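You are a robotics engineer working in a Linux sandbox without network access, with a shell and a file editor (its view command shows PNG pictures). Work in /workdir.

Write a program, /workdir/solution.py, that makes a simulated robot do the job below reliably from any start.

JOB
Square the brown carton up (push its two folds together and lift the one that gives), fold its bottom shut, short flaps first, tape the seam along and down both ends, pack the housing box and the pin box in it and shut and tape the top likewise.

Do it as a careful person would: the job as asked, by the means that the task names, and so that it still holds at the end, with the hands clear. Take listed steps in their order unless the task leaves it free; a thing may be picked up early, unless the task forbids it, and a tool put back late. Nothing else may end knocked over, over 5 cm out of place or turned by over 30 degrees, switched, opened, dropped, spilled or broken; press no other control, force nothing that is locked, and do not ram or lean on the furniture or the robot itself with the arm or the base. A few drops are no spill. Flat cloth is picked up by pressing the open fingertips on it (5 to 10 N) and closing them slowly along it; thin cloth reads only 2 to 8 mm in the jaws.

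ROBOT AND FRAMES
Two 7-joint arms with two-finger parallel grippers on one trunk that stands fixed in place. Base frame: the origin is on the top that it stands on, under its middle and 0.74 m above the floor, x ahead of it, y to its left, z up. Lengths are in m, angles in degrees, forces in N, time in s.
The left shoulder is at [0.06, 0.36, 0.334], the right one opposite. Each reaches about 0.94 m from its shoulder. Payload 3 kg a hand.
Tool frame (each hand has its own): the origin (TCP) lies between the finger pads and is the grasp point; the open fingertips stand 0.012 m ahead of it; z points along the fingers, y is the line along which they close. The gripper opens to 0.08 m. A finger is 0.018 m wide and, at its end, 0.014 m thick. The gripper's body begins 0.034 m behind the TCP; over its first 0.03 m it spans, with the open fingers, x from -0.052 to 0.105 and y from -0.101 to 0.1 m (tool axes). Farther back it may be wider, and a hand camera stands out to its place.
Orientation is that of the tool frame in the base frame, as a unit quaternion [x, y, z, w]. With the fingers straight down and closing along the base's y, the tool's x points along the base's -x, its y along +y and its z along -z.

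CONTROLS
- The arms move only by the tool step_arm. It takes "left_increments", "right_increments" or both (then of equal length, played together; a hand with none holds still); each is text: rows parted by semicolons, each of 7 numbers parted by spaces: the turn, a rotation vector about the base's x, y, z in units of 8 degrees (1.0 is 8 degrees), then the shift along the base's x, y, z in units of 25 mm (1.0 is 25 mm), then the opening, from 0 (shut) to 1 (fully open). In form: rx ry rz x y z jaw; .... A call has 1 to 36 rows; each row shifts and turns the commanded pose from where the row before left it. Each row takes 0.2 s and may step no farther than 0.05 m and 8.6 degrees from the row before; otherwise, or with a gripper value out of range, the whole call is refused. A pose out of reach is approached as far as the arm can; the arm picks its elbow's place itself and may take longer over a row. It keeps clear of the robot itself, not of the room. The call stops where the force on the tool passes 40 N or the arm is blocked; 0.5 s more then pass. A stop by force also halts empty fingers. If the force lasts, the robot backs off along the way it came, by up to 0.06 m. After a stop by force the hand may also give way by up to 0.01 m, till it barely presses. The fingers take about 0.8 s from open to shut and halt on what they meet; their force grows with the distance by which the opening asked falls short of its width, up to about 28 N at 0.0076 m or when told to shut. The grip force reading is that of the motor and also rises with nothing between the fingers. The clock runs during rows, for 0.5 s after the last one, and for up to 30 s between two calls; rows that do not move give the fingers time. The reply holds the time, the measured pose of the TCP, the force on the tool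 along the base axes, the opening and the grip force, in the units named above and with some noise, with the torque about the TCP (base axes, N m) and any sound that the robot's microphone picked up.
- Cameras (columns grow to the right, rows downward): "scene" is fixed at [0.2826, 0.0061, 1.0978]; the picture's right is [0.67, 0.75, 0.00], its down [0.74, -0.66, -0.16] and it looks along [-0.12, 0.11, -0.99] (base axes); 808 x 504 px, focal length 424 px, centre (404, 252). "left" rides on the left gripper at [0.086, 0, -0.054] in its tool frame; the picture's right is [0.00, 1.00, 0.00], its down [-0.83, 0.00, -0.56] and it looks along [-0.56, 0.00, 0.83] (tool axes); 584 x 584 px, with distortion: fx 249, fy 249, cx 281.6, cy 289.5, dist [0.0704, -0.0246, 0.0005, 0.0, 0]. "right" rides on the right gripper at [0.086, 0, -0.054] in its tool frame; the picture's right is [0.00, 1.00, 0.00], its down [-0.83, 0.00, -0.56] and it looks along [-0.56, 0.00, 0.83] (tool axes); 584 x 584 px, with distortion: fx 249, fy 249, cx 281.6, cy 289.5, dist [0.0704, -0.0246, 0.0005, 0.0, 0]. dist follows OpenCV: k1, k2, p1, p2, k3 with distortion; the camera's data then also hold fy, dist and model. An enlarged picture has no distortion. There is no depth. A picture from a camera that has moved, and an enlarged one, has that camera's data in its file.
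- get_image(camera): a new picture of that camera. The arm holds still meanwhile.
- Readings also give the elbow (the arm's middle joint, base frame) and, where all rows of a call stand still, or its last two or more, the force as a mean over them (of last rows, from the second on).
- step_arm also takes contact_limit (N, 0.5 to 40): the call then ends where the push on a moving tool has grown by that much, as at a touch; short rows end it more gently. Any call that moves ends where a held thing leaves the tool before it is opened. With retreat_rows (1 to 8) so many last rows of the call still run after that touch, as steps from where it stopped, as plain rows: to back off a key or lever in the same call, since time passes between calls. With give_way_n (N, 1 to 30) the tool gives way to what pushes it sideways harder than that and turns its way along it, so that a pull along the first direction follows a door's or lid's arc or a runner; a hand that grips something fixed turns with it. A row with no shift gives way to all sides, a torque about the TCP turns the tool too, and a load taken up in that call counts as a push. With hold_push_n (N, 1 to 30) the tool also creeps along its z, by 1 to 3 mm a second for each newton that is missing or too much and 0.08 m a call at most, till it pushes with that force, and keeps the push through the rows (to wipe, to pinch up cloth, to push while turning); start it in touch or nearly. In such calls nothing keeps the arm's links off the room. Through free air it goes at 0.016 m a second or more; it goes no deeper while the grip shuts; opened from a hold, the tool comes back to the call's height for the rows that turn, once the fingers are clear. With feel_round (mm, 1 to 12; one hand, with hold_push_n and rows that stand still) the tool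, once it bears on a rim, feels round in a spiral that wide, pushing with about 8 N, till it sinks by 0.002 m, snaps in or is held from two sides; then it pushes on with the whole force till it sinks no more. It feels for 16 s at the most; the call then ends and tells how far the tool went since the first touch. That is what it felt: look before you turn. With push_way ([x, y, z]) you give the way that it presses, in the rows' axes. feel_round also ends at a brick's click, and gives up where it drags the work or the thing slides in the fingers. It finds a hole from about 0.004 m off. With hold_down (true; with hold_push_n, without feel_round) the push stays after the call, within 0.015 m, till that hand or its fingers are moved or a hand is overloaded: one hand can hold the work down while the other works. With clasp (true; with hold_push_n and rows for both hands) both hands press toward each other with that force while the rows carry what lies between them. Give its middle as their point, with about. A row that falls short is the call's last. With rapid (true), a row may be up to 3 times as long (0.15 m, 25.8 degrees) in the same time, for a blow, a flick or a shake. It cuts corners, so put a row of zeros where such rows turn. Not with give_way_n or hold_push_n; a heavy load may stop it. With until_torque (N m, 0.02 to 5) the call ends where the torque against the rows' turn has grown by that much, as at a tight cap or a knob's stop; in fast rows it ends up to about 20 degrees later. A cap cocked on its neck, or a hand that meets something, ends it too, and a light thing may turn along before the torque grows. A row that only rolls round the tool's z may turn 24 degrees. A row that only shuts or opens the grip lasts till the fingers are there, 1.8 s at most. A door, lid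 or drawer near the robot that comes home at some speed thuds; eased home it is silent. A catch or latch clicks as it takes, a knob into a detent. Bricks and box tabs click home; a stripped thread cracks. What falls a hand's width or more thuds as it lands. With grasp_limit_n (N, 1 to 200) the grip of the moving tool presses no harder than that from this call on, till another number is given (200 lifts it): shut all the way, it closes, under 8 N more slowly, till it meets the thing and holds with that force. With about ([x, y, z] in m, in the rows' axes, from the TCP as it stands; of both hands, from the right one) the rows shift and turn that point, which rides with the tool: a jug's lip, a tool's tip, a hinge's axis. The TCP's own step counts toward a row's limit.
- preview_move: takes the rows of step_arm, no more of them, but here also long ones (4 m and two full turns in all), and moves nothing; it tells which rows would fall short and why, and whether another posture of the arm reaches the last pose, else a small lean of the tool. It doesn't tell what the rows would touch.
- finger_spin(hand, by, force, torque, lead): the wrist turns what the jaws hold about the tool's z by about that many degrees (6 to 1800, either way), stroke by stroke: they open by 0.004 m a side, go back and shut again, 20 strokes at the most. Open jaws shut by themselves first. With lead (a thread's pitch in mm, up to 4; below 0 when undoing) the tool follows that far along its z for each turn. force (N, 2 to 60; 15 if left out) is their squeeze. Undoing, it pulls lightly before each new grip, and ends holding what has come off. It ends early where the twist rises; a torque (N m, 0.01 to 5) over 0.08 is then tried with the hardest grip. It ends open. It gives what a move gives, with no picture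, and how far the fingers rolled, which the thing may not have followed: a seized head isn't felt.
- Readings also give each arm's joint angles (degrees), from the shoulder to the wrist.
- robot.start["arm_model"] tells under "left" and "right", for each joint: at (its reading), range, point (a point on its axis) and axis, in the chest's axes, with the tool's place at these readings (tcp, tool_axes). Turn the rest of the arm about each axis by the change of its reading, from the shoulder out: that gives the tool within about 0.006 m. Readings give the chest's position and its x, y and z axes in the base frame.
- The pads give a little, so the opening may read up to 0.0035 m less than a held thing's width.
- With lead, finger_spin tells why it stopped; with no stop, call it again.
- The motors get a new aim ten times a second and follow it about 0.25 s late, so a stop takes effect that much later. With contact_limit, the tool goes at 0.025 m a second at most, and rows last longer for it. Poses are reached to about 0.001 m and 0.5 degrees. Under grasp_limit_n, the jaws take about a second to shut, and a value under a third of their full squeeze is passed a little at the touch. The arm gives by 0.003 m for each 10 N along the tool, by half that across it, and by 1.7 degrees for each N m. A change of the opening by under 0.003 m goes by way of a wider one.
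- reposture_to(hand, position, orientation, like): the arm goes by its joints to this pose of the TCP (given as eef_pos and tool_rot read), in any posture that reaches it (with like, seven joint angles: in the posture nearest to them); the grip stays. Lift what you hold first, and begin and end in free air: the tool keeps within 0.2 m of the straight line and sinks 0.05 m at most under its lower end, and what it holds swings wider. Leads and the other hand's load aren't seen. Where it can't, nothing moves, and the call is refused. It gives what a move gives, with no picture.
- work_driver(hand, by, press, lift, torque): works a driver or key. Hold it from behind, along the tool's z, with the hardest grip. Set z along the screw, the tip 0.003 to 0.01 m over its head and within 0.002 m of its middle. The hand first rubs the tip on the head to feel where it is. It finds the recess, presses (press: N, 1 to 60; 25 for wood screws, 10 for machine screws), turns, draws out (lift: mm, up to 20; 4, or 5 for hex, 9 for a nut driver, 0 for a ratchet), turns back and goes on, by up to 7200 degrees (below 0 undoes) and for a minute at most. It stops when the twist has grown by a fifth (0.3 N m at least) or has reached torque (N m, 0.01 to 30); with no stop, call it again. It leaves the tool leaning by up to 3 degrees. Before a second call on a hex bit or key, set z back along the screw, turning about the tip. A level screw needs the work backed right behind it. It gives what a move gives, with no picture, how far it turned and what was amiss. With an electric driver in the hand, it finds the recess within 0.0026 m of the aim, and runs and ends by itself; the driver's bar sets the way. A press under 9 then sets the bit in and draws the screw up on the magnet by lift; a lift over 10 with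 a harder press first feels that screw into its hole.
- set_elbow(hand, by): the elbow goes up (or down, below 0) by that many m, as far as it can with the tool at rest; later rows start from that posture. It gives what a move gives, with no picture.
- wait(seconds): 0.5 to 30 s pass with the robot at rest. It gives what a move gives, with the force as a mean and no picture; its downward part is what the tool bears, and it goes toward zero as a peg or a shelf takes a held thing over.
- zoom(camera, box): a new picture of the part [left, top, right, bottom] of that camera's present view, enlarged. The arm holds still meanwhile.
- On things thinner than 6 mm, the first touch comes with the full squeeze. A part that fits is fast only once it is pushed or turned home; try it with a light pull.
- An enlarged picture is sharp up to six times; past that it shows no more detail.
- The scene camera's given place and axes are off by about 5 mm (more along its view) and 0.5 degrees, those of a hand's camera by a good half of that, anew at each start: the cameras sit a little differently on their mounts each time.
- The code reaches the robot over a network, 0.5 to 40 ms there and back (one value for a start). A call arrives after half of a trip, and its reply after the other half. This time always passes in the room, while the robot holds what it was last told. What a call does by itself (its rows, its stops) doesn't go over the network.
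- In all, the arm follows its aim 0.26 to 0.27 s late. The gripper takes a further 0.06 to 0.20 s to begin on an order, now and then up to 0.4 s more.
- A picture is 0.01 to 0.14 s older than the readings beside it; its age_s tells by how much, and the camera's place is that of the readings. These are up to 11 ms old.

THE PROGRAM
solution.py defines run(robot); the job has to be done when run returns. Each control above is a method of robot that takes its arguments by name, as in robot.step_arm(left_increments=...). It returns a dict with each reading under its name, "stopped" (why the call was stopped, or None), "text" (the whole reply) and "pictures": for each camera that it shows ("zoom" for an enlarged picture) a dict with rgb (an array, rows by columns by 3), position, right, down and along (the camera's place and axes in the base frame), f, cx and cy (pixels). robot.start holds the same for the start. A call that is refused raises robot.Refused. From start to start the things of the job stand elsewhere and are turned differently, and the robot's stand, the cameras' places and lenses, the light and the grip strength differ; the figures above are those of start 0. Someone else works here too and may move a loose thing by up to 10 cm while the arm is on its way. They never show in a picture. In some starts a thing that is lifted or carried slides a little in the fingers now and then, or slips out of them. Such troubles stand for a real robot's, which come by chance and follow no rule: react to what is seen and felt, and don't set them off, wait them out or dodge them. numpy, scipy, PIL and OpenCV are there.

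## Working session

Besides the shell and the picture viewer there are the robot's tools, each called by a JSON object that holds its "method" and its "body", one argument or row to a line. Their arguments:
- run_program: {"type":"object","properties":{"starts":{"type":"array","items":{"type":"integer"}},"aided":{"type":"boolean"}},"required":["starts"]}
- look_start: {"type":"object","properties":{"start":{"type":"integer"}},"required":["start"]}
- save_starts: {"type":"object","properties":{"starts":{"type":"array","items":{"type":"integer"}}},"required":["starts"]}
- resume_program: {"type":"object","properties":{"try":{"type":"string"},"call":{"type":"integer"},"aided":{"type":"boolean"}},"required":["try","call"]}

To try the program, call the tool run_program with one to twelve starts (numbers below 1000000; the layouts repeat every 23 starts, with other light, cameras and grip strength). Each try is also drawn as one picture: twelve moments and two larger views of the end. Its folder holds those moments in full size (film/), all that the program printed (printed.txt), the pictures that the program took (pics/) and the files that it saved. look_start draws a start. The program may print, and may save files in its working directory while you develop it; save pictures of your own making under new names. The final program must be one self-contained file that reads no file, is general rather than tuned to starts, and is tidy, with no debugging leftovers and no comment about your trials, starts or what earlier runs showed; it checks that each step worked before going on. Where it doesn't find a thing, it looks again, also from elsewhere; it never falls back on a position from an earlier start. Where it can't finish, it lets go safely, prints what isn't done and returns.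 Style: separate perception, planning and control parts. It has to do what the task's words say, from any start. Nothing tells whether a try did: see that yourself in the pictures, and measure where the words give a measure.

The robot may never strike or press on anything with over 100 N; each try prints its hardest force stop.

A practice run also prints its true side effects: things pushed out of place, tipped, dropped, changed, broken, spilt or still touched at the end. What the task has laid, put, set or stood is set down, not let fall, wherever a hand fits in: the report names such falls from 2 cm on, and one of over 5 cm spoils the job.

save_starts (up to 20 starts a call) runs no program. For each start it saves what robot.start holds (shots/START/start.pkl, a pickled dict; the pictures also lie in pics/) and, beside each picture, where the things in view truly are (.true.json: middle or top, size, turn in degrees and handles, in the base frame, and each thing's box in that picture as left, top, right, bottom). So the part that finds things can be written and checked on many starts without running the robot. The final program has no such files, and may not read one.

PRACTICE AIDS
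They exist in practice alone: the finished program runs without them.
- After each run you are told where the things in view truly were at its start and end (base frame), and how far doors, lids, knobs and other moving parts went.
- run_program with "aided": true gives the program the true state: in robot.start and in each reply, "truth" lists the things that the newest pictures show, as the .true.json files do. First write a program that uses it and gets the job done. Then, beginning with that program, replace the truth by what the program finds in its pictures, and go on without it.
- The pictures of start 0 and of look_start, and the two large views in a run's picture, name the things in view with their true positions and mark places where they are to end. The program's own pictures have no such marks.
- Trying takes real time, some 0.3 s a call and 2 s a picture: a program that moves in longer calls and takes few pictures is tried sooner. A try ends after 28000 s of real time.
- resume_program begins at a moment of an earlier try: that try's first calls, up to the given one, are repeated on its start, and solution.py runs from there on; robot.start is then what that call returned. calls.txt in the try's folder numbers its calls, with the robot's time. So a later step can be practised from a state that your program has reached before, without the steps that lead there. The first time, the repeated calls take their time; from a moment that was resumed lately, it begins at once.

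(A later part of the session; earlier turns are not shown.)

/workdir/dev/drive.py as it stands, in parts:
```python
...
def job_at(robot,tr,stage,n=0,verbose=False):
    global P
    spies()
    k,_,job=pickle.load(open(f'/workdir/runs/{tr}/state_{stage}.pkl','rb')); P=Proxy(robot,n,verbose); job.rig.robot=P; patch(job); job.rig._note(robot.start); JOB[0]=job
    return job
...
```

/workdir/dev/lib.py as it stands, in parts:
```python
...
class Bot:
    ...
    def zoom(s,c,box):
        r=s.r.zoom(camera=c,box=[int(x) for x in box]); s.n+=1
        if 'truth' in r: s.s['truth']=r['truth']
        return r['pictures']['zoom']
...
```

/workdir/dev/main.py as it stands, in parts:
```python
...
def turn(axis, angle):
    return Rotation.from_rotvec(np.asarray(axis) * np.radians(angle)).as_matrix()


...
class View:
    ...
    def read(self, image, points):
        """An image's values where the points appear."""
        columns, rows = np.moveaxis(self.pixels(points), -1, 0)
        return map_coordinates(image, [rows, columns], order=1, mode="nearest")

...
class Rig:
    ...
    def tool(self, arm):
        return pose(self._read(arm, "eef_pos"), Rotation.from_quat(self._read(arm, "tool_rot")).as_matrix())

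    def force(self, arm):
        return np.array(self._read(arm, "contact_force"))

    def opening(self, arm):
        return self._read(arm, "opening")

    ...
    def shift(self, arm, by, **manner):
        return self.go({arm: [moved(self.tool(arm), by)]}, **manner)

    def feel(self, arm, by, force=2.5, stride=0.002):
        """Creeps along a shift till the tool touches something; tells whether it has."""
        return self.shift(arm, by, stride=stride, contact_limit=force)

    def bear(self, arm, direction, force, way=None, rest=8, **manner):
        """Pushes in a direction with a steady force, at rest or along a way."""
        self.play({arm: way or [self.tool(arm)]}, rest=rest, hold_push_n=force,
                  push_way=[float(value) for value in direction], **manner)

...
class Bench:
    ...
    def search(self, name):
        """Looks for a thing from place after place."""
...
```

View /workdir/view/a.png

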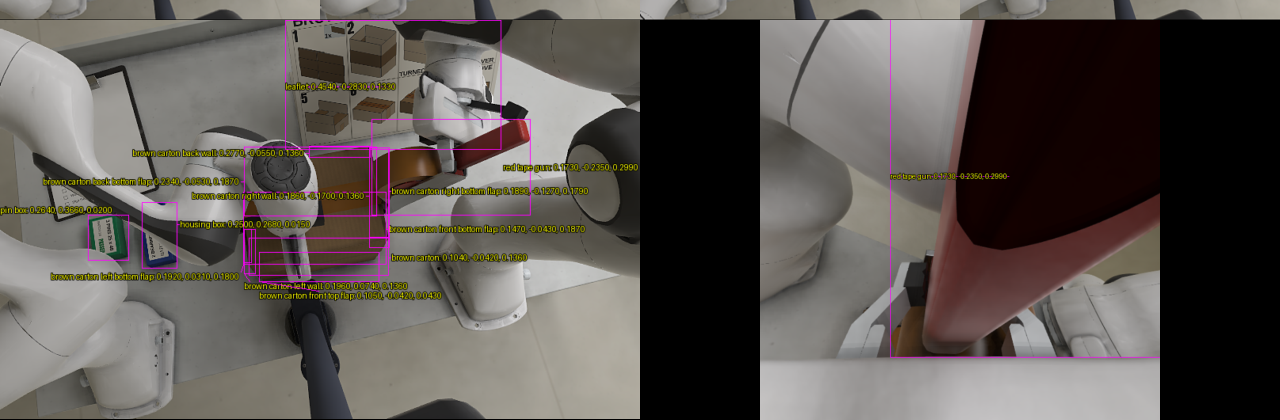

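```bash
cd /workdir; python3 - <<'EOF'
import re,glob,collections,numpy as np
D=collections.defaultdict(list)
for f in glob.glob('runs/*/log.txt')+glob.glob('runs/*/printed.txt'):
    s=int(re.search(r'start(\d+)',f)[1])
    for h,o,g in re.findall(r'([lr]) p\[[^]]*\] F\[[^]]*\] o([0-9.]+) g(\d+)',open(f,errors='ignore').read()):
        o=float(o); k='shut' if o<0.002 else 'gun' if 0.02<o<0.025 else 'box' if o>0.05 else None
        if k: D[s,h,k].append(int(g))
for s in sorted({k[0] for k in D}):
    print(s,{(h,k):float(np.median(v)) for (t,h,k),v in sorted(D.items()) if t==s})
EOF
```

```text
25 {('l', 'shut'): 33.0, ('r', 'shut'): 34.0}
30 {('l', 'box'): 37.0, ('l', 'gun'): 37.0, ('l', 'shut'): 29.0, ('r', 'shut'): 26.0}
34 {('l', 'shut'): 33.0, ('r', 'box'): 43.0, ('r', 'gun'): 43.0, ('r', 'shut'): 33.0}
36 {('l', 'shut'): 16.0, ('r', 'box'): 21.0, ('r', 'gun'): 21.0, ('r', 'shut'): 16.0}
38 {('l', 'shut'): 22.0, ('r', 'box'): 28.0, ('r', 'gun'): 28.0, ('r', 'shut'): 20.0}
39 {('l', 'box'): 21.0, ('l', 'gun'): 21.0, ('l', 'shut'): 16.0, ('r', 'shut'): 16.0}
47 {('l', 'box'): 26.0, ('l', 'gun'): 26.0, ('l', 'shut'): 19.0, ('r', 'shut'): 20.0}
51 {('l', 'shut'): 27.0, ('r', 'shut'): 29.0}
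57 {('l', 'shut'): 26.0, ('r', 'shut'): 26.0}
63 {('l', 'box'): 33.0, ('l', 'gun'): 33.0, ('l', 'shut'): 25.0, ('r', 'shut'): 19.0}
72 {('l', 'shut'): 22.0, ('r', 'shut'): 30.0}
82 {('l', 'shut'): 16.0, ('r', 'box'): 20.0, ('r', 'gun'): 20.0, ('r', 'shut'): 16.0}
```

```bash
cd /workdir; cat > solution.py <<'EOF'
import sys; sys.path.insert(0,'/workdir/dev'); import drive
from main import *
def run(robot):
    job=drive.job_at(robot,'091_start36',6,371); rig=job.rig; arm=job.side; rig.jaws={arm:0,-arm:0.05}
    along=turn(Z,-2)@Y
    rig.shift(arm,-Z*0.006,stride=0.002,rest=4)
    print(rig.readings['text'])
    def show(t):
        print(t,rig.tool(arm)[:3,3].round(4),rig.force(arm),rig.readings['right_wrist_torque'],rig.opening(arm),rig.sounds)
    rig.feel(arm,along*0.025,force=3); show('feel')
    for i in range(5):
        rig.bear(arm,along,7.5,rest=6); show(i)
    print(rig.readings['text'])
    rig.shift(arm,-along*0.03,stride=0.004); show('off')
    rig.robot.zoom(camera='scene',box=[400,200,650,400])
    rig.shift(arm,-along*0.03+Z*0.02,stride=0.004); show('off')
EOF
```

```text
(no output)
```

{"method": "resume_program", "body": {
  "try": "091_start36",
  "call": 371
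}}

```text
start 36: the program ran to its end; ended at 799 s after 10 calls; force stops 0; side effects: dp carton front bottom is still touched; dp gun is still touched; picture: runs/093_start36/film.png
truly, at the start (base frame, m): housing box middle [0.233, 0.171, 0.015], turned -90.0 degrees; brown carton inside top [0.084, -0.088, 0.089], turned -86.0 degrees; pin box middle [0.039, 0.197, 0.02], turned 114.0 degrees; leaflet middle [0.453, -0.284, 0.133], turned -93.0 degrees; clipboard middle [0.5, 0.38, 0.009], turned -84.0 degrees; brown carton back top flap middle [0.235, -0.247, 0.012], turned to 0.0 degrees (shut 90.0, open 0.0); brown carton front top flap middle [0.222, -0.077, 0.002], turned to 0.0 degrees (shut 90.0, open 0.0); brown carton left top flap middle [0.216, -0.042, 0.009], turned to 0.0 degrees (shut 90.0, open 0.0); brown carton back wall middle [0.142, -0.254, 0.012], turned to 178.0 degrees (shut 90.0, open 0.0)
truly, at the end (base frame, m): brown carton middle [0.104, -0.042, 0.136], turned -92.0 degrees; housing box middle [0.25, 0.268, 0.015], turned 0.0 degrees; brown carton inside top [0.19, -0.045, 0.181], turned -92.0 degrees; pin box middle [0.264, 0.366, 0.02], turned -180.0 degrees; brown carton front bottom flap middle [0.147, -0.043, 0.187], turned to 90.4 degrees (shut 90.0, open 0.0); brown carton left bottom flap middle [0.192, 0.03, 0.18], turned to 93.9 degrees (shut 90.0, open 0.0); red tape gun middle [0.172, -0.303, 0.321], turned 85.0 degrees; brown carton back bottom flap middle [0.234, -0.053, 0.187], turned to 89.9 degrees (shut 90.0, open 0.0); brown carton left wall middle [0.195, 0.073, 0.136], turned to 87.8 degrees (shut 90.0, open 0.0); brown carton right bottom flap middle [0.189, -0.127, 0.179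], turned to 95.8 degrees (shut 90.0, open 0.0); brown carton back wall middle [0.277, -0.055, 0.136], turned to 92.2 degrees (shut 90.0, open 0.0); brown carton front top flap middle [0.104, -0.042, 0.043], turned to 0.9 degrees (shut 90.0, open 0.0); brown carton left top flap middle [0.195, 0.073, 0.047], turned to 0.1 degrees (shut 90.0, open 0.0); brown carton right wall middle [0.185, -0.17, 0.136], turned to 87.8 degrees (shut 90.0, open 0.0); brown carton right top flap middle [0.185, -0.17, 0.047], turned to 0.6 degrees (shut 90.0, open 0.0); leaflet middle [0.454, -0.283, 0.133], turned -93.0 degrees
truly, parts that move: brown carton back top flap turns from 90 (shut) to 0 (open) degrees: 0 at the start, 0 to 0 on the way, 0 at the end; brown carton front top flap turns from 90 (shut) to 0 (open) degrees: 0 at the start, 0 to 0.9 on the way, 0.9 at the end; brown carton left top flap turns from 90 (shut) to 0 (open) degrees: 0 at the start, 0 to 0.1 on the way, 0.1 at the end; brown carton back wall turns from 90 (shut) to 0 (open) degrees: 178 at the start, 92.2 to 178 on the way, 92.2 at the end; brown carton front bottom flap turns from 90 (shut) to 0 (open) degrees: 90.3 at the start, 90.3 to 90.4 on the way, 90.4 at the end; brown carton left bottom flap turns from 90 (shut) to 0 (open) degrees: 93.9 at the start, 93.9 to 93.9 on the way, 93.9 at the end; brown carton back bottom flap turns from 90 (shut) to 0 (open) degrees: 90.1 at the start, 89.9 to 90.1 on the way, 89.9 at the end; brown carton left wall turns from 90 (shut) to 0 (open) degrees: 87.7 at the start, 87.7 to 87.8 on the way, 87.8 at the end
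time_s: 782.4
left_eef_pos: [0.1518, -0.0065, 0.2009]
left_tool_rot: [0.732, 0.681, -0.002, -0.002]
left_contact_force: [-0.2, 3.3, 12.1]
left_mean force: [0.15, 2.99, 11.54]
left_still pressing with: 11
left_wrist_torque: [0.03, 0.13, -0.01]
left_opening: 0.0497
left_grasp_force: 0.1
left_joint angles: [-31.1, 58.4, 104.0, 153.1, -62.7, 67.9, 26.4]
left_elbow: [0.3238, 0.4262, 0.5164]
right_eef_pos: [0.1592, -0.3081, 0.312]
right_tool_rot: [-0.24, 0.717, 0.353, -0.551]
right_contact_force: [-0.3, -0.6, -3.1]
right_mean force: [0.0, 0.22, -4.11]
right_wrist_torque: [-0.23, 0.1, -0.03]
right_opening: 0.0222
right_grasp_force: 21.0
right_joint angles: [-3.2, -20.9, 1.3, 159.0, 14.5, 122.6, -41.9]
right_elbow: [0.0267, -0.355, 0.6607]
right joints allow a turn about the tool's z of: [70.0, -190.0]
chest position: [-0.0001, -0.0001, 0.334]
chest axes: [[1.0, 0.0, 0.0], [0.0, 1.0, 0.0], [0.0, 0.0, 1.0]]
feel [ 0.1596 -0.2926  0.3123] [ 0.9  0.1 -3.5] [-0.2, 0.04, -0.01] 0.022 []
0 [ 0.1604 -0.2891  0.3115] [ 0.4 -3.5 -3.5] [-0.64, 0.12, -0.01] 0.0224 []
1 [ 0.1597 -0.2864  0.3123] [ 0.6 -3.7 -3.8] [-0.66, 0.07, -0.05] 0.0227 []
2 [ 0.1602 -0.2839  0.3125] [ 0.2 -3.9 -4.5] [-0.7, 0.13, 0.02] 0.023 []
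3 [ 0.1597 -0.2816  0.3121] [-0.1 -4.  -3.5] [-0.71, 0.05, -0.02] 0.0234 []
4 [ 0.16   -0.2787  0.3119] [-0.5 -3.4 -4.7] [-0.74, 0.09, 0.0] 0.024 []
time_s: 793.6
left_eef_pos: [0.1518, -0.0065, 0.2008]
left_tool_rot: [0.732, 0.681, -0.002, -0.002]
left_contact_force: [0.2, 3.2, 11.3]
left_mean force: [0.09, 2.94, 11.7]
left_still pressing with: 11
left_wrist_torque: [0.04, 0.12, -0.02]
left_opening: 0.0497
left_grasp_force: 0.0
left_joint angles: [-31.1, 58.4, 104.0, 153.1, -62.7, 67.9, 26.4]
left_elbow: [0.3238, 0.4262, 0.5164]
right_eef_pos: [0.16, -0.2787, 0.3119]
right_tool_rot: [-0.235, 0.721, 0.347, -0.552]
right_contact_force: [-0.5, -3.4, -4.7]
right_mean force: [-0.54, -3.72, -3.67]
right_wrist_torque: [-0.74, 0.09, 0.0]
right_opening: 0.024
right_grasp_force: 20.6
right_joint angles: [-0.9, -21.0, 4.2, 159.0, 20.2, 121.8, -38.1]
right_elbow: [0.0233, -0.3525, 0.6606]
right joints allow a turn about the tool's z of: [70.0, -180.0]
chest position: [-0.0001, -0.0001, 0.334]
chest axes: [[1.0, 0.0, 0.0], [0.0, 1.0, 0.0], [0.0, 0.0, 1.0]]
off [ 0.1591 -0.3076  0.3115] [-1.3  0.1 -4.9] [-0.24, 0.04, -0.01] 0.024 []
   [380|pic1] scene 
off [ 0.1588 -0.3379  0.3327] [ 0.3 -0.6 -4.5] [-0.17, 0.02, 0.02] 0.024 []
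```

```bash
cd /workdir; wc -l src/*.py; cat solution.py | head -50
```

```text
  252 src/a_base.py
   95 src/b_shapes.py
  305 src/c_see.py
  173 src/d_plan.py
  234 src/e_ways.py
  154 src/f_control.py
  176 src/g_bench.py
  575 src/h_job.py
 1964 total
import sys; sys.path.insert(0,'/workdir/dev'); import drive
from main import *
def run(robot):
    job=drive.job_at(robot,'091_start36',6,371); rig=job.rig; arm=job.side; rig.jaws={arm:0,-arm:0.05}
    along=turn(Z,-2)@Y
    rig.shift(arm,-Z*0.006,stride=0.002,rest=4)
    print(rig.readings['text'])
    def show(t):
        print(t,rig.tool(arm)[:3,3].round(4),rig.force(arm),rig.readings['right_wrist_torque'],rig.opening(arm),rig.sounds)
    rig.feel(arm,along*0.025,force=3); show('feel')
    for i in range(5):
        rig.bear(arm,along,7.5,rest=6); show(i)
    print(rig.readings['text'])
    rig.shift(arm,-along*0.03,stride=0.004); show('off')
    rig.robot.zoom(camera='scene',box=[400,200,650,400])
    rig.shift(arm,-along*0.03+Z*0.02,stride=0.004); show('off')
```

```bash
cd /workdir; cat src/e_ways.py
```

```text
# ======================================================================================
# Planning: the ways of the tool
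# ======================================================================================

OFF_CENTRE = 0.026                       # the hand with its camera is centred this far from the tool
HOVER = 0.016                            # from this height on, a held thing is lowered by feel
CREASE_JAWS = 0.07
FAR=[150]
TAIL = 0.047                             # the tape runs this far down the ends


def hand_down(place, camera_side):
    return pose(place, axes(-Z, camera_side))


def raised(tool, height):
    return moved(tool, Z * height)


def box_ways(frame, size, goal, height, narrow=False):
    """Ways to take a box by its long sides and set it on a goal: look, grip, lift, bring, lower, leave.

    Where it is `narrow`, it is the hand with its camera that is centred on the goal. Deep down
    there, the box is set on one edge, so that the wrist stays over the flaps.
    """
    ways, grip = [], hand_down((0.04 - size[0] / 2, 0, size[2] - 0.006), X)
    tilts = (8, -8) if narrow and goal[2, 3] < 0.02 else (0,)
    for flip, goal_flip, tilt in itertools.product((0, 180), (0, 180), tilts):
        pick, tilted = frame @ flat_pose(0, 0, flip) @ grip, pose(Z * size[1] / 2 * sin(abs(tilt)), turn(X, tilt))
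        put = goal @ tilted @ flat_pose(0, 0, goal_flip) @ (hand_down((-OFF_CENTRE, 0, grip[2, 3]), X) if narrow else grip)
        over = raised(put, height - goal[2, 3])
        ways.append([raised(pick, 0.14), pick, raised(pick, height), over, put, raised(over, 0.03)])
    return ways


def drag_way(press, frames, lift=0.07):
    """The tool comes down on a thing at `press` (in the thing's frame) and takes it through the frames."""
    tools = [frame @ press for frame in frames]
    return [raised(tools[0], lift), *tools, raised(tools[-1], lift)]


def align_ways(arm, side, frames):
    """One of two shut hands on the flat carton. They take it through the frames and don't turn themselves."""
    spots = [carry_points(frame, vec(0.04, arm * 0.15 - side * 0.03, 0))[:2] for frame in frames]
    return [drag_way(press_pose(0, 0, 3 * BOARD, yaw), [pose((*spot, 0)) for spot in spots]) for yaw in (90, 270)]


def slid(opening):
    """The tube is slid toward the middle of the table while its far fold rises."""
    return Y * 0.06 * np.clip((opening - 30) / 50, 0, 1)


def stop_pose(opening, squeeze):
    """The hand that backs the near fold, in the frame of a tube whose far fold is on the left.

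    It draws back as the wall beside it rises, till its body bears on that wall.
    """
    height = 0.014 + 0.03 * np.clip((opening - 55) / 30, 0, 1)
    back = FINGER_HALF_WIDTH
    if opening > 30:
        back = max(back, 0.052 + (BOARD - (height + 0.03) * cos(opening)) / sin(opening))
    return hand_down(vec(0.02, -LENGTH / 2 - back + squeeze, height) + slid(opening), -Y)


def lift_pose(opening, squeeze):
    """The shut hand that lifts the far fold, in the same frame. It swings round as the fold rises."""
    lean, swing = 33, 80 * np.clip((opening - 15) / 65, 0, 1)
    to_wrist = X * cos(swing) - Y * sin(swing)
    rotation = axes(-to_wrist * sin(lean) - Z * cos(lean), -to_wrist)
    y, z = tube_section(opening)[2] + (BOARD * sin(opening) - squeeze - 0.002 * cos(opening), 0.002)
    beside = 0.012 * cos(swing) + FINGER_HALF_WIDTH / cos(lean) * sin(swing)
    place = vec(0.046 - 0.014 * cos(swing) + 0.016 * sin(swing), y + beside, max(z, 0.0136))
    return pose(place - rotation[:, 2] * 0.004 + slid(opening), rotation)


def clasp_pose(arm, centre, roll, lean, lean_to=0, gap=0.0):
    """Shut fingertips on an end wall, opposite `centre` (a pose).

    The wrist leans off the wall's normal, forward (`lean_to` 0) or upward (90). At roll 0
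    the camera is on top, and a positive roll brings the carton's front end up.
    """
    toward = vec(cos(lean_to), 0, sin(lean_to))
    rotation = turn(np.cross(toward, Y), lean) @ axes(Y, Z) @ turn(Z, -roll)
    normal = rotation[1]
    corner = (FINGER_HALF_WIDTH * abs(normal[0]) + FINGER_THICKNESS * abs(normal[1])) / normal[2]
    place = -Y * (LENGTH / 2 + BOARD + gap) - rotation[:, 2] * (FINGER_TIP + corner)
    return centre @ mirrored(pose(place, rotation), -arm)


def on_flap(radius, bend):
    """A point of a flap's outer face, in its hinge's frame."""
    return turn(X, -bend) @ vec(0, -BOARD, radius)


def edge_ways(carton, flap, bends):
    """The shut fingertips ride on the flap's free edge and lead it round its hinge.

    The hand fits between the upright long flaps only lengthwise and beside their middle.
    """
    hinge = carton.frame @ carton.hinge(flap)
    if flap in SHORT_FLAPS:
        hands = [hand_down(-camera * OFF_CENTRE - Y * 0.005, camera) for camera in (X, -X)]
    else:
        hands = [hand_down(X * along - Y * 0.003, -Y) for along in (0, 0.04, -0.04)]
    lag = Y * 0.004 / 90 * (flap in LONG_FLAPS)
    return [[hinge @ moved(hand, on_flap(FLAP, bend) + Z * FINGER_TIP - lag * bend) for bend in bends] for hand in hands]


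def crease_ways(carton, flap):
    """One open finger takes a sprung short flap down inside, while the other passes outside."""
    hinge = carton.frame @ carton.hinge(flap)
    points = [on_flap(0.062, bend) - Y * (CREASE_JAWS / 2 + FINGER_THICKNESS) for bend in range(40, 91, 10)]
    points += [on_flap(0.048, bend) - Y * CREASE_JAWS / 2 for bend in (102, 114, 126, 138)]
    return [[hinge @ hand_down(point - camera * OFF_CENTRE + Z * FINGER_TIP, camera) for point in points]
            for camera in (X, -X)]


def press_pose(x, y, top, yaw, lean=0, lean_to=Y):
    """Fingertips on a thing's top, the camera `yaw` from +y, the wrist leaning toward `lean_to`."""
    rotation = turn(np.cross(Z, lean_to), lean) @ turn(Z, yaw) @ axes(-Z, Y)
    corner = np.abs(rotation[2, :2]) @ (FINGER_HALF_WIDTH, FINGER_THICKNESS)
    return pose(vec(x, y, top + corner) - rotation[:, 2] * FINGER_TIP, rotation)


def hold_spots():
    """Distance from the seam and height over the top of a spot near a long flap's edge, as that is shut."""
    spots = [on_flap(0.072, bend) for bend in np.linspace(SPRUNG, 90, 10)]
    return [(WIDTH / 2 - spot[1], spot[2] - BOARD) for spot in spots]


def hold_ways(carton):
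    """Open fingers astride the seam take a spot of each long flap down. The spots lie `stagger` before and behind y.

    With its camera underneath (0), the hand can't lean as far as with the camera on top.
    """
    ways = []
    hands = [(0, 0, 0), (0, 0, 180), (0.007, 15, 0), (0.007, 15, 180), (0.007, 25, 0), (0.016, 25, 0), (0.016, 30, 180)]
    for (stagger, lean, camera), y in itertools.product(hands, (-0.025, -0.05, -0.075)):
        skews = [(np.degrees(np.arctan2(stagger, aside)), height) for aside, height in hold_spots()]
        way = [carton.frame @ press_pose(0, y, carton.top + height, skew + camera, lean, turn(Z, skew) @ Y) for skew, height in skews]
        ways.append([raised(way[-1], 0.09), raised(way[0], 0.02), *way])
    return ways


def backstop_ways(carton):
    """Open fingers come down from high up on the taped end of the carton, behind the gun."""
    presses = [carton.frame @ press_pose(x, y, carton.top, yaw, lean, -X) for x, y in ((-0.04, 0.04), (-0.015, 0.07))
               for yaw, lean in ((0, 0), (180, 0), (90, 20), (270, 20), (270, 30))]
    return [[moved(press, start), press] for press in presses for start in ((0, 0, 0.2), (-0.035, 0, 0.2), (0, -0.05, 0.2))]


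def gun_grip(lean=13):
    """The tool in the gun's frame, next to the roll. The camera's mount lies on the handle, so the gun cannot tip."""
    return pose((-0.034, -0.015, -0.009), axes(vec(sin(lean), 0, -cos(lean)), -X))


def gun_way(frame):
    """Down to the lying gun's handle."""
    pick = raised(frame, GUN_HALF_THICKNESS) @ gun_grip()
    return [raised(pick, 0.052), pick]


def gun_pose(y, z, slope):
    """The upright gun in the carton's frame: its roller at (y, z), its handle `slope` up from +y."""
    rotation = axes(X, -Y * cos(slope) - Z * sin(slope))
    return pose(vec(0, y, z) - rotation @ ROLLER, rotation)


def tape_legs(carton, grip):
    """The tool's way for each leg of a run of tape, from the +y end to the -y end."""
    def leg(*stations):
        stations = np.array(stations, float) + (0, carton.top, 0)
        fine = [stations[0]]
        for start, end in zip(stations, stations[1:]):
            fine += list(np.linspace(start, end, int(abs(end[2] - start[2]) / 3) + 2)[1:])
        return [carton.frame @ gun_pose(*station) @ grip for station in fine]

    edge, r = LENGTH / 2 + BOARD, ROLLER_RADIUS
    wall = edge + r
    stiffer = (0, 0.0022, 0.003, 0.0022, 0)      # the wrist gives less while the roller is right under it
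    return {"near": leg((wall + 0.02, -TAIL, 47), (wall + 0.008, -TAIL, 47)),
            "up": leg((wall, -TAIL, 47), (wall, -0.02, 47), (wall, 0, 54)),
            "over": leg((wall, 0, 54), (wall, r, 57), (edge + 0.004, r + 0.006, 60), (edge - 0.003, r + 0.006, 62)),
            "lock": leg((edge - 0.003, r, 62), (edge - 0.03, r, 66)),
            "along": leg(*np.linspace((edge - 0.03, r, 66), (0.02 - edge, r, 136), 5) + np.outer(stiffer, Y)),
            "end": leg((0.02 - edge, r, 136), (0.007 - edge, r, 137)),
            "round": leg((0.007 - edge, r, 137), (-edge, r + 0.005, 139), (-wall, r, 142), (-wall - 0.004, -0.012, FAR[0])),
            "down": leg((-wall, -0.012, FAR[0]), (-wall, -TAIL, FAR[0])),
            "cut": leg((-wall, -TAIL, FAR[0]), (-wall, -TAIL, 133), (-wall - 0.004, -TAIL, 125)),
            "away": leg((-wall - 0.004, -TAIL, 125), (-wall - 0.025, -TAIL + 0.01, 125))}


def gun_load(grip):
    return np.c_[carry_points(np.linalg.inv(grip), GUN_SPHERES[:, :3]), GUN_SPHERES[:, 3]]


@dataclass
class TapePlan:
    gun: Option
    holder: Option
    backstop: Option

    @property
    def score(self):
        scores = [min(option.score, 1) for option in (self.gun, self.holder, self.backstop)]
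        return min(scores) + 0.05 * np.mean(scores)


def plan_taping(room, arm, carton, grip):
    """Postures for the gun's arm, and for the other one as it holds the carton at each end, or None."""
    legs = tape_legs(carton, grip)
    room = Room({**room.joints, -arm: REST}, {arm: gun_load(grip), -arm: NO_LOAD},
                {**room.blocks, CARTON: [Block.around(*board) for board in carton.shut.boards()]})
    way = sum(legs.values(), [])
    counts = np.cumsum([len(subdivide(leg, *FINE)) - 1 for leg in legs.values()])
    locked, at_end = (counts[list(legs).index(name)] for name in ("lock", "along"))

    guns = [gun for gun in options(room, arm, way, (CARTON,), spacing=4) if gun.score > 0]
    if not guns:
        return None
    holders, backstops = ([option for way in ways for option in options(room, -arm, way, (CARTON,)) if option.score > 0]
                          for ways in (hold_ways(carton), backstop_ways(carton)))

    def beside(helpers, gun_path):
        def scores(joints):
            return np.minimum(room.with_arm(arm, gun_path[::-6]).clearance(-arm, joints, (CARTON,)) / 0.03, 1)

        at_work = np.minimum(scores(np.array([helper.path[-1] for helper in helpers])), [helper.score for helper in helpers])
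        return max((replace(helpers[i], score=min(at_work[i], scores(np.linspace(*helpers[i].path[[0, -1]], 8)).min()))
                    for i in np.argsort(-at_work, kind="stable")[:40]), key=lambda helper: helper.score)

    plans = [TapePlan(gun, beside(holders, gun.path[:locked + 3]), beside(backstops, gun.path[at_end:]))
             for gun in guns[:8] if holders and backstops]
    return max(plans, key=lambda plan: plan.score, default=None)
```

```bash
cd /workdir; cat src/f_control.py
```

```text
# ======================================================================================
# Control
# ======================================================================================

class Rig:
    """The robot's controls in terms of poses. It keeps the arms of its room up to date."""

    def __init__(self, robot):
        self.robot, self.readings, self.sounds = robot, {}, []
        self.room = Room({})
        self._note(robot.start)
        self.jaws = dict.fromkeys(ARM_NAME, JAW_SPAN)
        self.corrections = {}            # of the hands' cameras

    def _note(self, reply):
        self.readings.update(reply)
        self.room.joints.update({arm: np.array(self._read(arm, "joint angles")) for arm in ARM_NAME})
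        for line in reply.get("text", "").splitlines():
            if line.startswith("heard"):
                self.sounds += re.findall("rip|snap", line)
        return reply

    def _read(self, arm, name):
        return self.readings[f"{ARM_NAME[arm]}_{name}"]

    def _judge(self, reply, exact=True):
        """Whether a call has ended at a touch that was asked for. Other stops are troubles."""
        stop = self._note(reply)["stopped"]
        if stop and "held thing left" in stop:
            raise Slipped("a thing slipped out of the fingers")
        if stop and "as much as was asked" not in stop:
            raise Blocked(stop)
        if exact and "out of reach" in reply["text"]:
            raise Blocked("an arm fell short of its aim")
        return bool(stop)

    def tool(self, arm):
        return pose(self._read(arm, "eef_pos"), Rotation.from_quat(self._read(arm, "tool_rot")).as_matrix())

    def force(self, arm):
        return np.array(self._read(arm, "contact_force"))

    def opening(self, arm):
        return self._read(arm, "opening")

    def grip(self, arm):
        return self._read(arm, "grasp_force")

    def view(self, arm=None):
        """A new view from a hand's camera, or from the scene camera."""
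        camera = ARM_NAME.get(arm, "scene")
        picture = self._note(self.robot.get_image(camera=camera))["pictures"][camera]
        return View(picture, self.room.blockers(arm), self.corrections.get(arm, pose()))

    def play(self, ways, stride=0.02, swing=5, rest=1, exact=True, **manner):
        """Shifts and turns each hand as its way does, from wherever it is aimed now."""
        rows = {arm: [] for arm in ways}
        for leg in range(max(map(len, ways.values())) - 1):
            ends = {arm: [way[min(leg + i, len(way) - 1)] for i in (0, 1)] for arm, way in ways.items()}
            count = max(steps_between(*pair, stride, swing) for pair in ends.values())
            for arm, pair in ends.items():
                shift, spin = difference(*pair)
                rows[arm] += [np.r_[spin / 8, shift / 0.025] / count] * count
        for arm in ways:
            rows[arm] = [" ".join(f"{value:.5f}" for value in (*row, self.jaws[arm] / JAW_SPAN))
                         for row in rows[arm] + [np.zeros(6)] * rest]
        for first in range(0, max(map(len, rows.values())), 36):
            increments = {f"{ARM_NAME[arm]}_increments": "; ".join(rows[arm][first:first + 36]) for arm in ways}
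            try:
                if self._judge(self.robot.step_arm(**increments, **manner), exact):
                    return True
            except self.robot.Refused as refusal:
                raise Blocked(f"a move was refused: {refusal}") from refusal
        return False

    def go(self, ways, **manner):
        """Leads each hand from where it is through the poses of its way."""
        return self.play({arm: [self.tool(arm), *way] for arm, way in ways.items()}, **manner)

    def shift(self, arm, by, **manner):
        return self.go({arm: [moved(self.tool(arm), by)]}, **manner)

    def feel(self, arm, by, force=2.5, stride=0.002):
        """Creeps along a shift till the tool touches something; tells whether it has."""
        return self.shift(arm, by, stride=stride, contact_limit=force)

    def bear(self, arm, direction, force, way=None, rest=8, **manner):
        """Pushes in a direction with a steady force, at rest or along a way."""
        self.play({arm: way or [self.tool(arm)]}, rest=rest, hold_push_n=force,
                  push_way=[float(value) for value in direction], **manner)

    def set_jaws(self, jaws, rest=4):
        self.jaws.update(jaws)
        self.go({arm: [] for arm in jaws}, rest=rest)

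    def travel(self, arm, goal):
        """Takes an arm to a posture, round whatever is in the way."""
        for attempt in range(10):
            for corner in route(self.room, arm, goal, seed=attempt) or ():
                if not self._swing(arm, corner, 20 if attempt else 55):
                    break
            there = steps_between(self.tool(arm), tool_pose(arm, goal), 0.02, 5) == 1
            if np.abs(self.room.joints[arm] - goal).max() < (25 if there else 12):
                return
        raise Blocked(f"the {ARM_NAME[arm]} arm found no way")

    def _swing(self, arm, goal, most):
        """A straight joint move in pieces; tells whether the arm has kept to it.

        Where a piece is refused, the tool alone is led a little on.
        """
        start = self.room.joints[arm]
        for joints in np.linspace(start, goal, int(np.ceil((np.abs(goal - start).max() - 0.3) / most)) + 1)[1:]:
            tool = tool_pose(arm, joints)
            try:
                self._judge(self.robot.reposture_to(
                    hand=ARM_NAME[arm], position=tool[:3, 3].tolist(), like=joints.tolist(),
                    orientation=Rotation.from_matrix(tool[:3, :3]).as_quat().tolist()))
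            except self.robot.Refused:
                line = np.linspace(self.room.joints[arm], joints, 6)[1:]
                self.go({arm: [tool_pose(arm, q) for q in line if np.abs(q - self.room.joints[arm]).max() <= 20]}, exact=False)
                return False
            if np.abs(self.room.joints[arm] - joints).max() > 20:
                return False
        return True

    def begin(self, arm, ways, touch=()):
        """Takes an arm to the beginning of the best of the ways, and returns that way."""
        found = [option for way in ways for option in options(self.room, arm, way, touch)]
        for option in ranked(self.room, arm, found)[:4]:
            if route(self.room, arm, option.path[0]):
                self.travel(arm, option.path[0])
                return option.way
        raise Blocked(f"the {ARM_NAME[arm]} arm cannot get at it")

    def onward(self, arm, ways, touch):
        """The best of the ways for an arm to go on from where it is, or None."""
        here, starts = self.tool(arm), self.room.joints[arm][None]
        found = ranked(self.room, arm, [option for way in ways for option in options(self.room, arm, [here, *way], touch, starts)])
        return found[0].way[1:] if found else None

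    def begin_both(self, ways, touch):
        """Likewise for both arms, each with its own list of ways."""
        pair = paired(self.room, ways, touch)
        if not pair:
            raise Blocked("the arms cannot both get at it")
        self.rest(list(pair)[1])
        for arm, option in pair.items():
            self.travel(arm, option.path[0])
        return {arm: option.way for arm, option in pair.items()}

    def rest(self, *arms):
        for arm in arms:
            self.travel(arm, REST)
```

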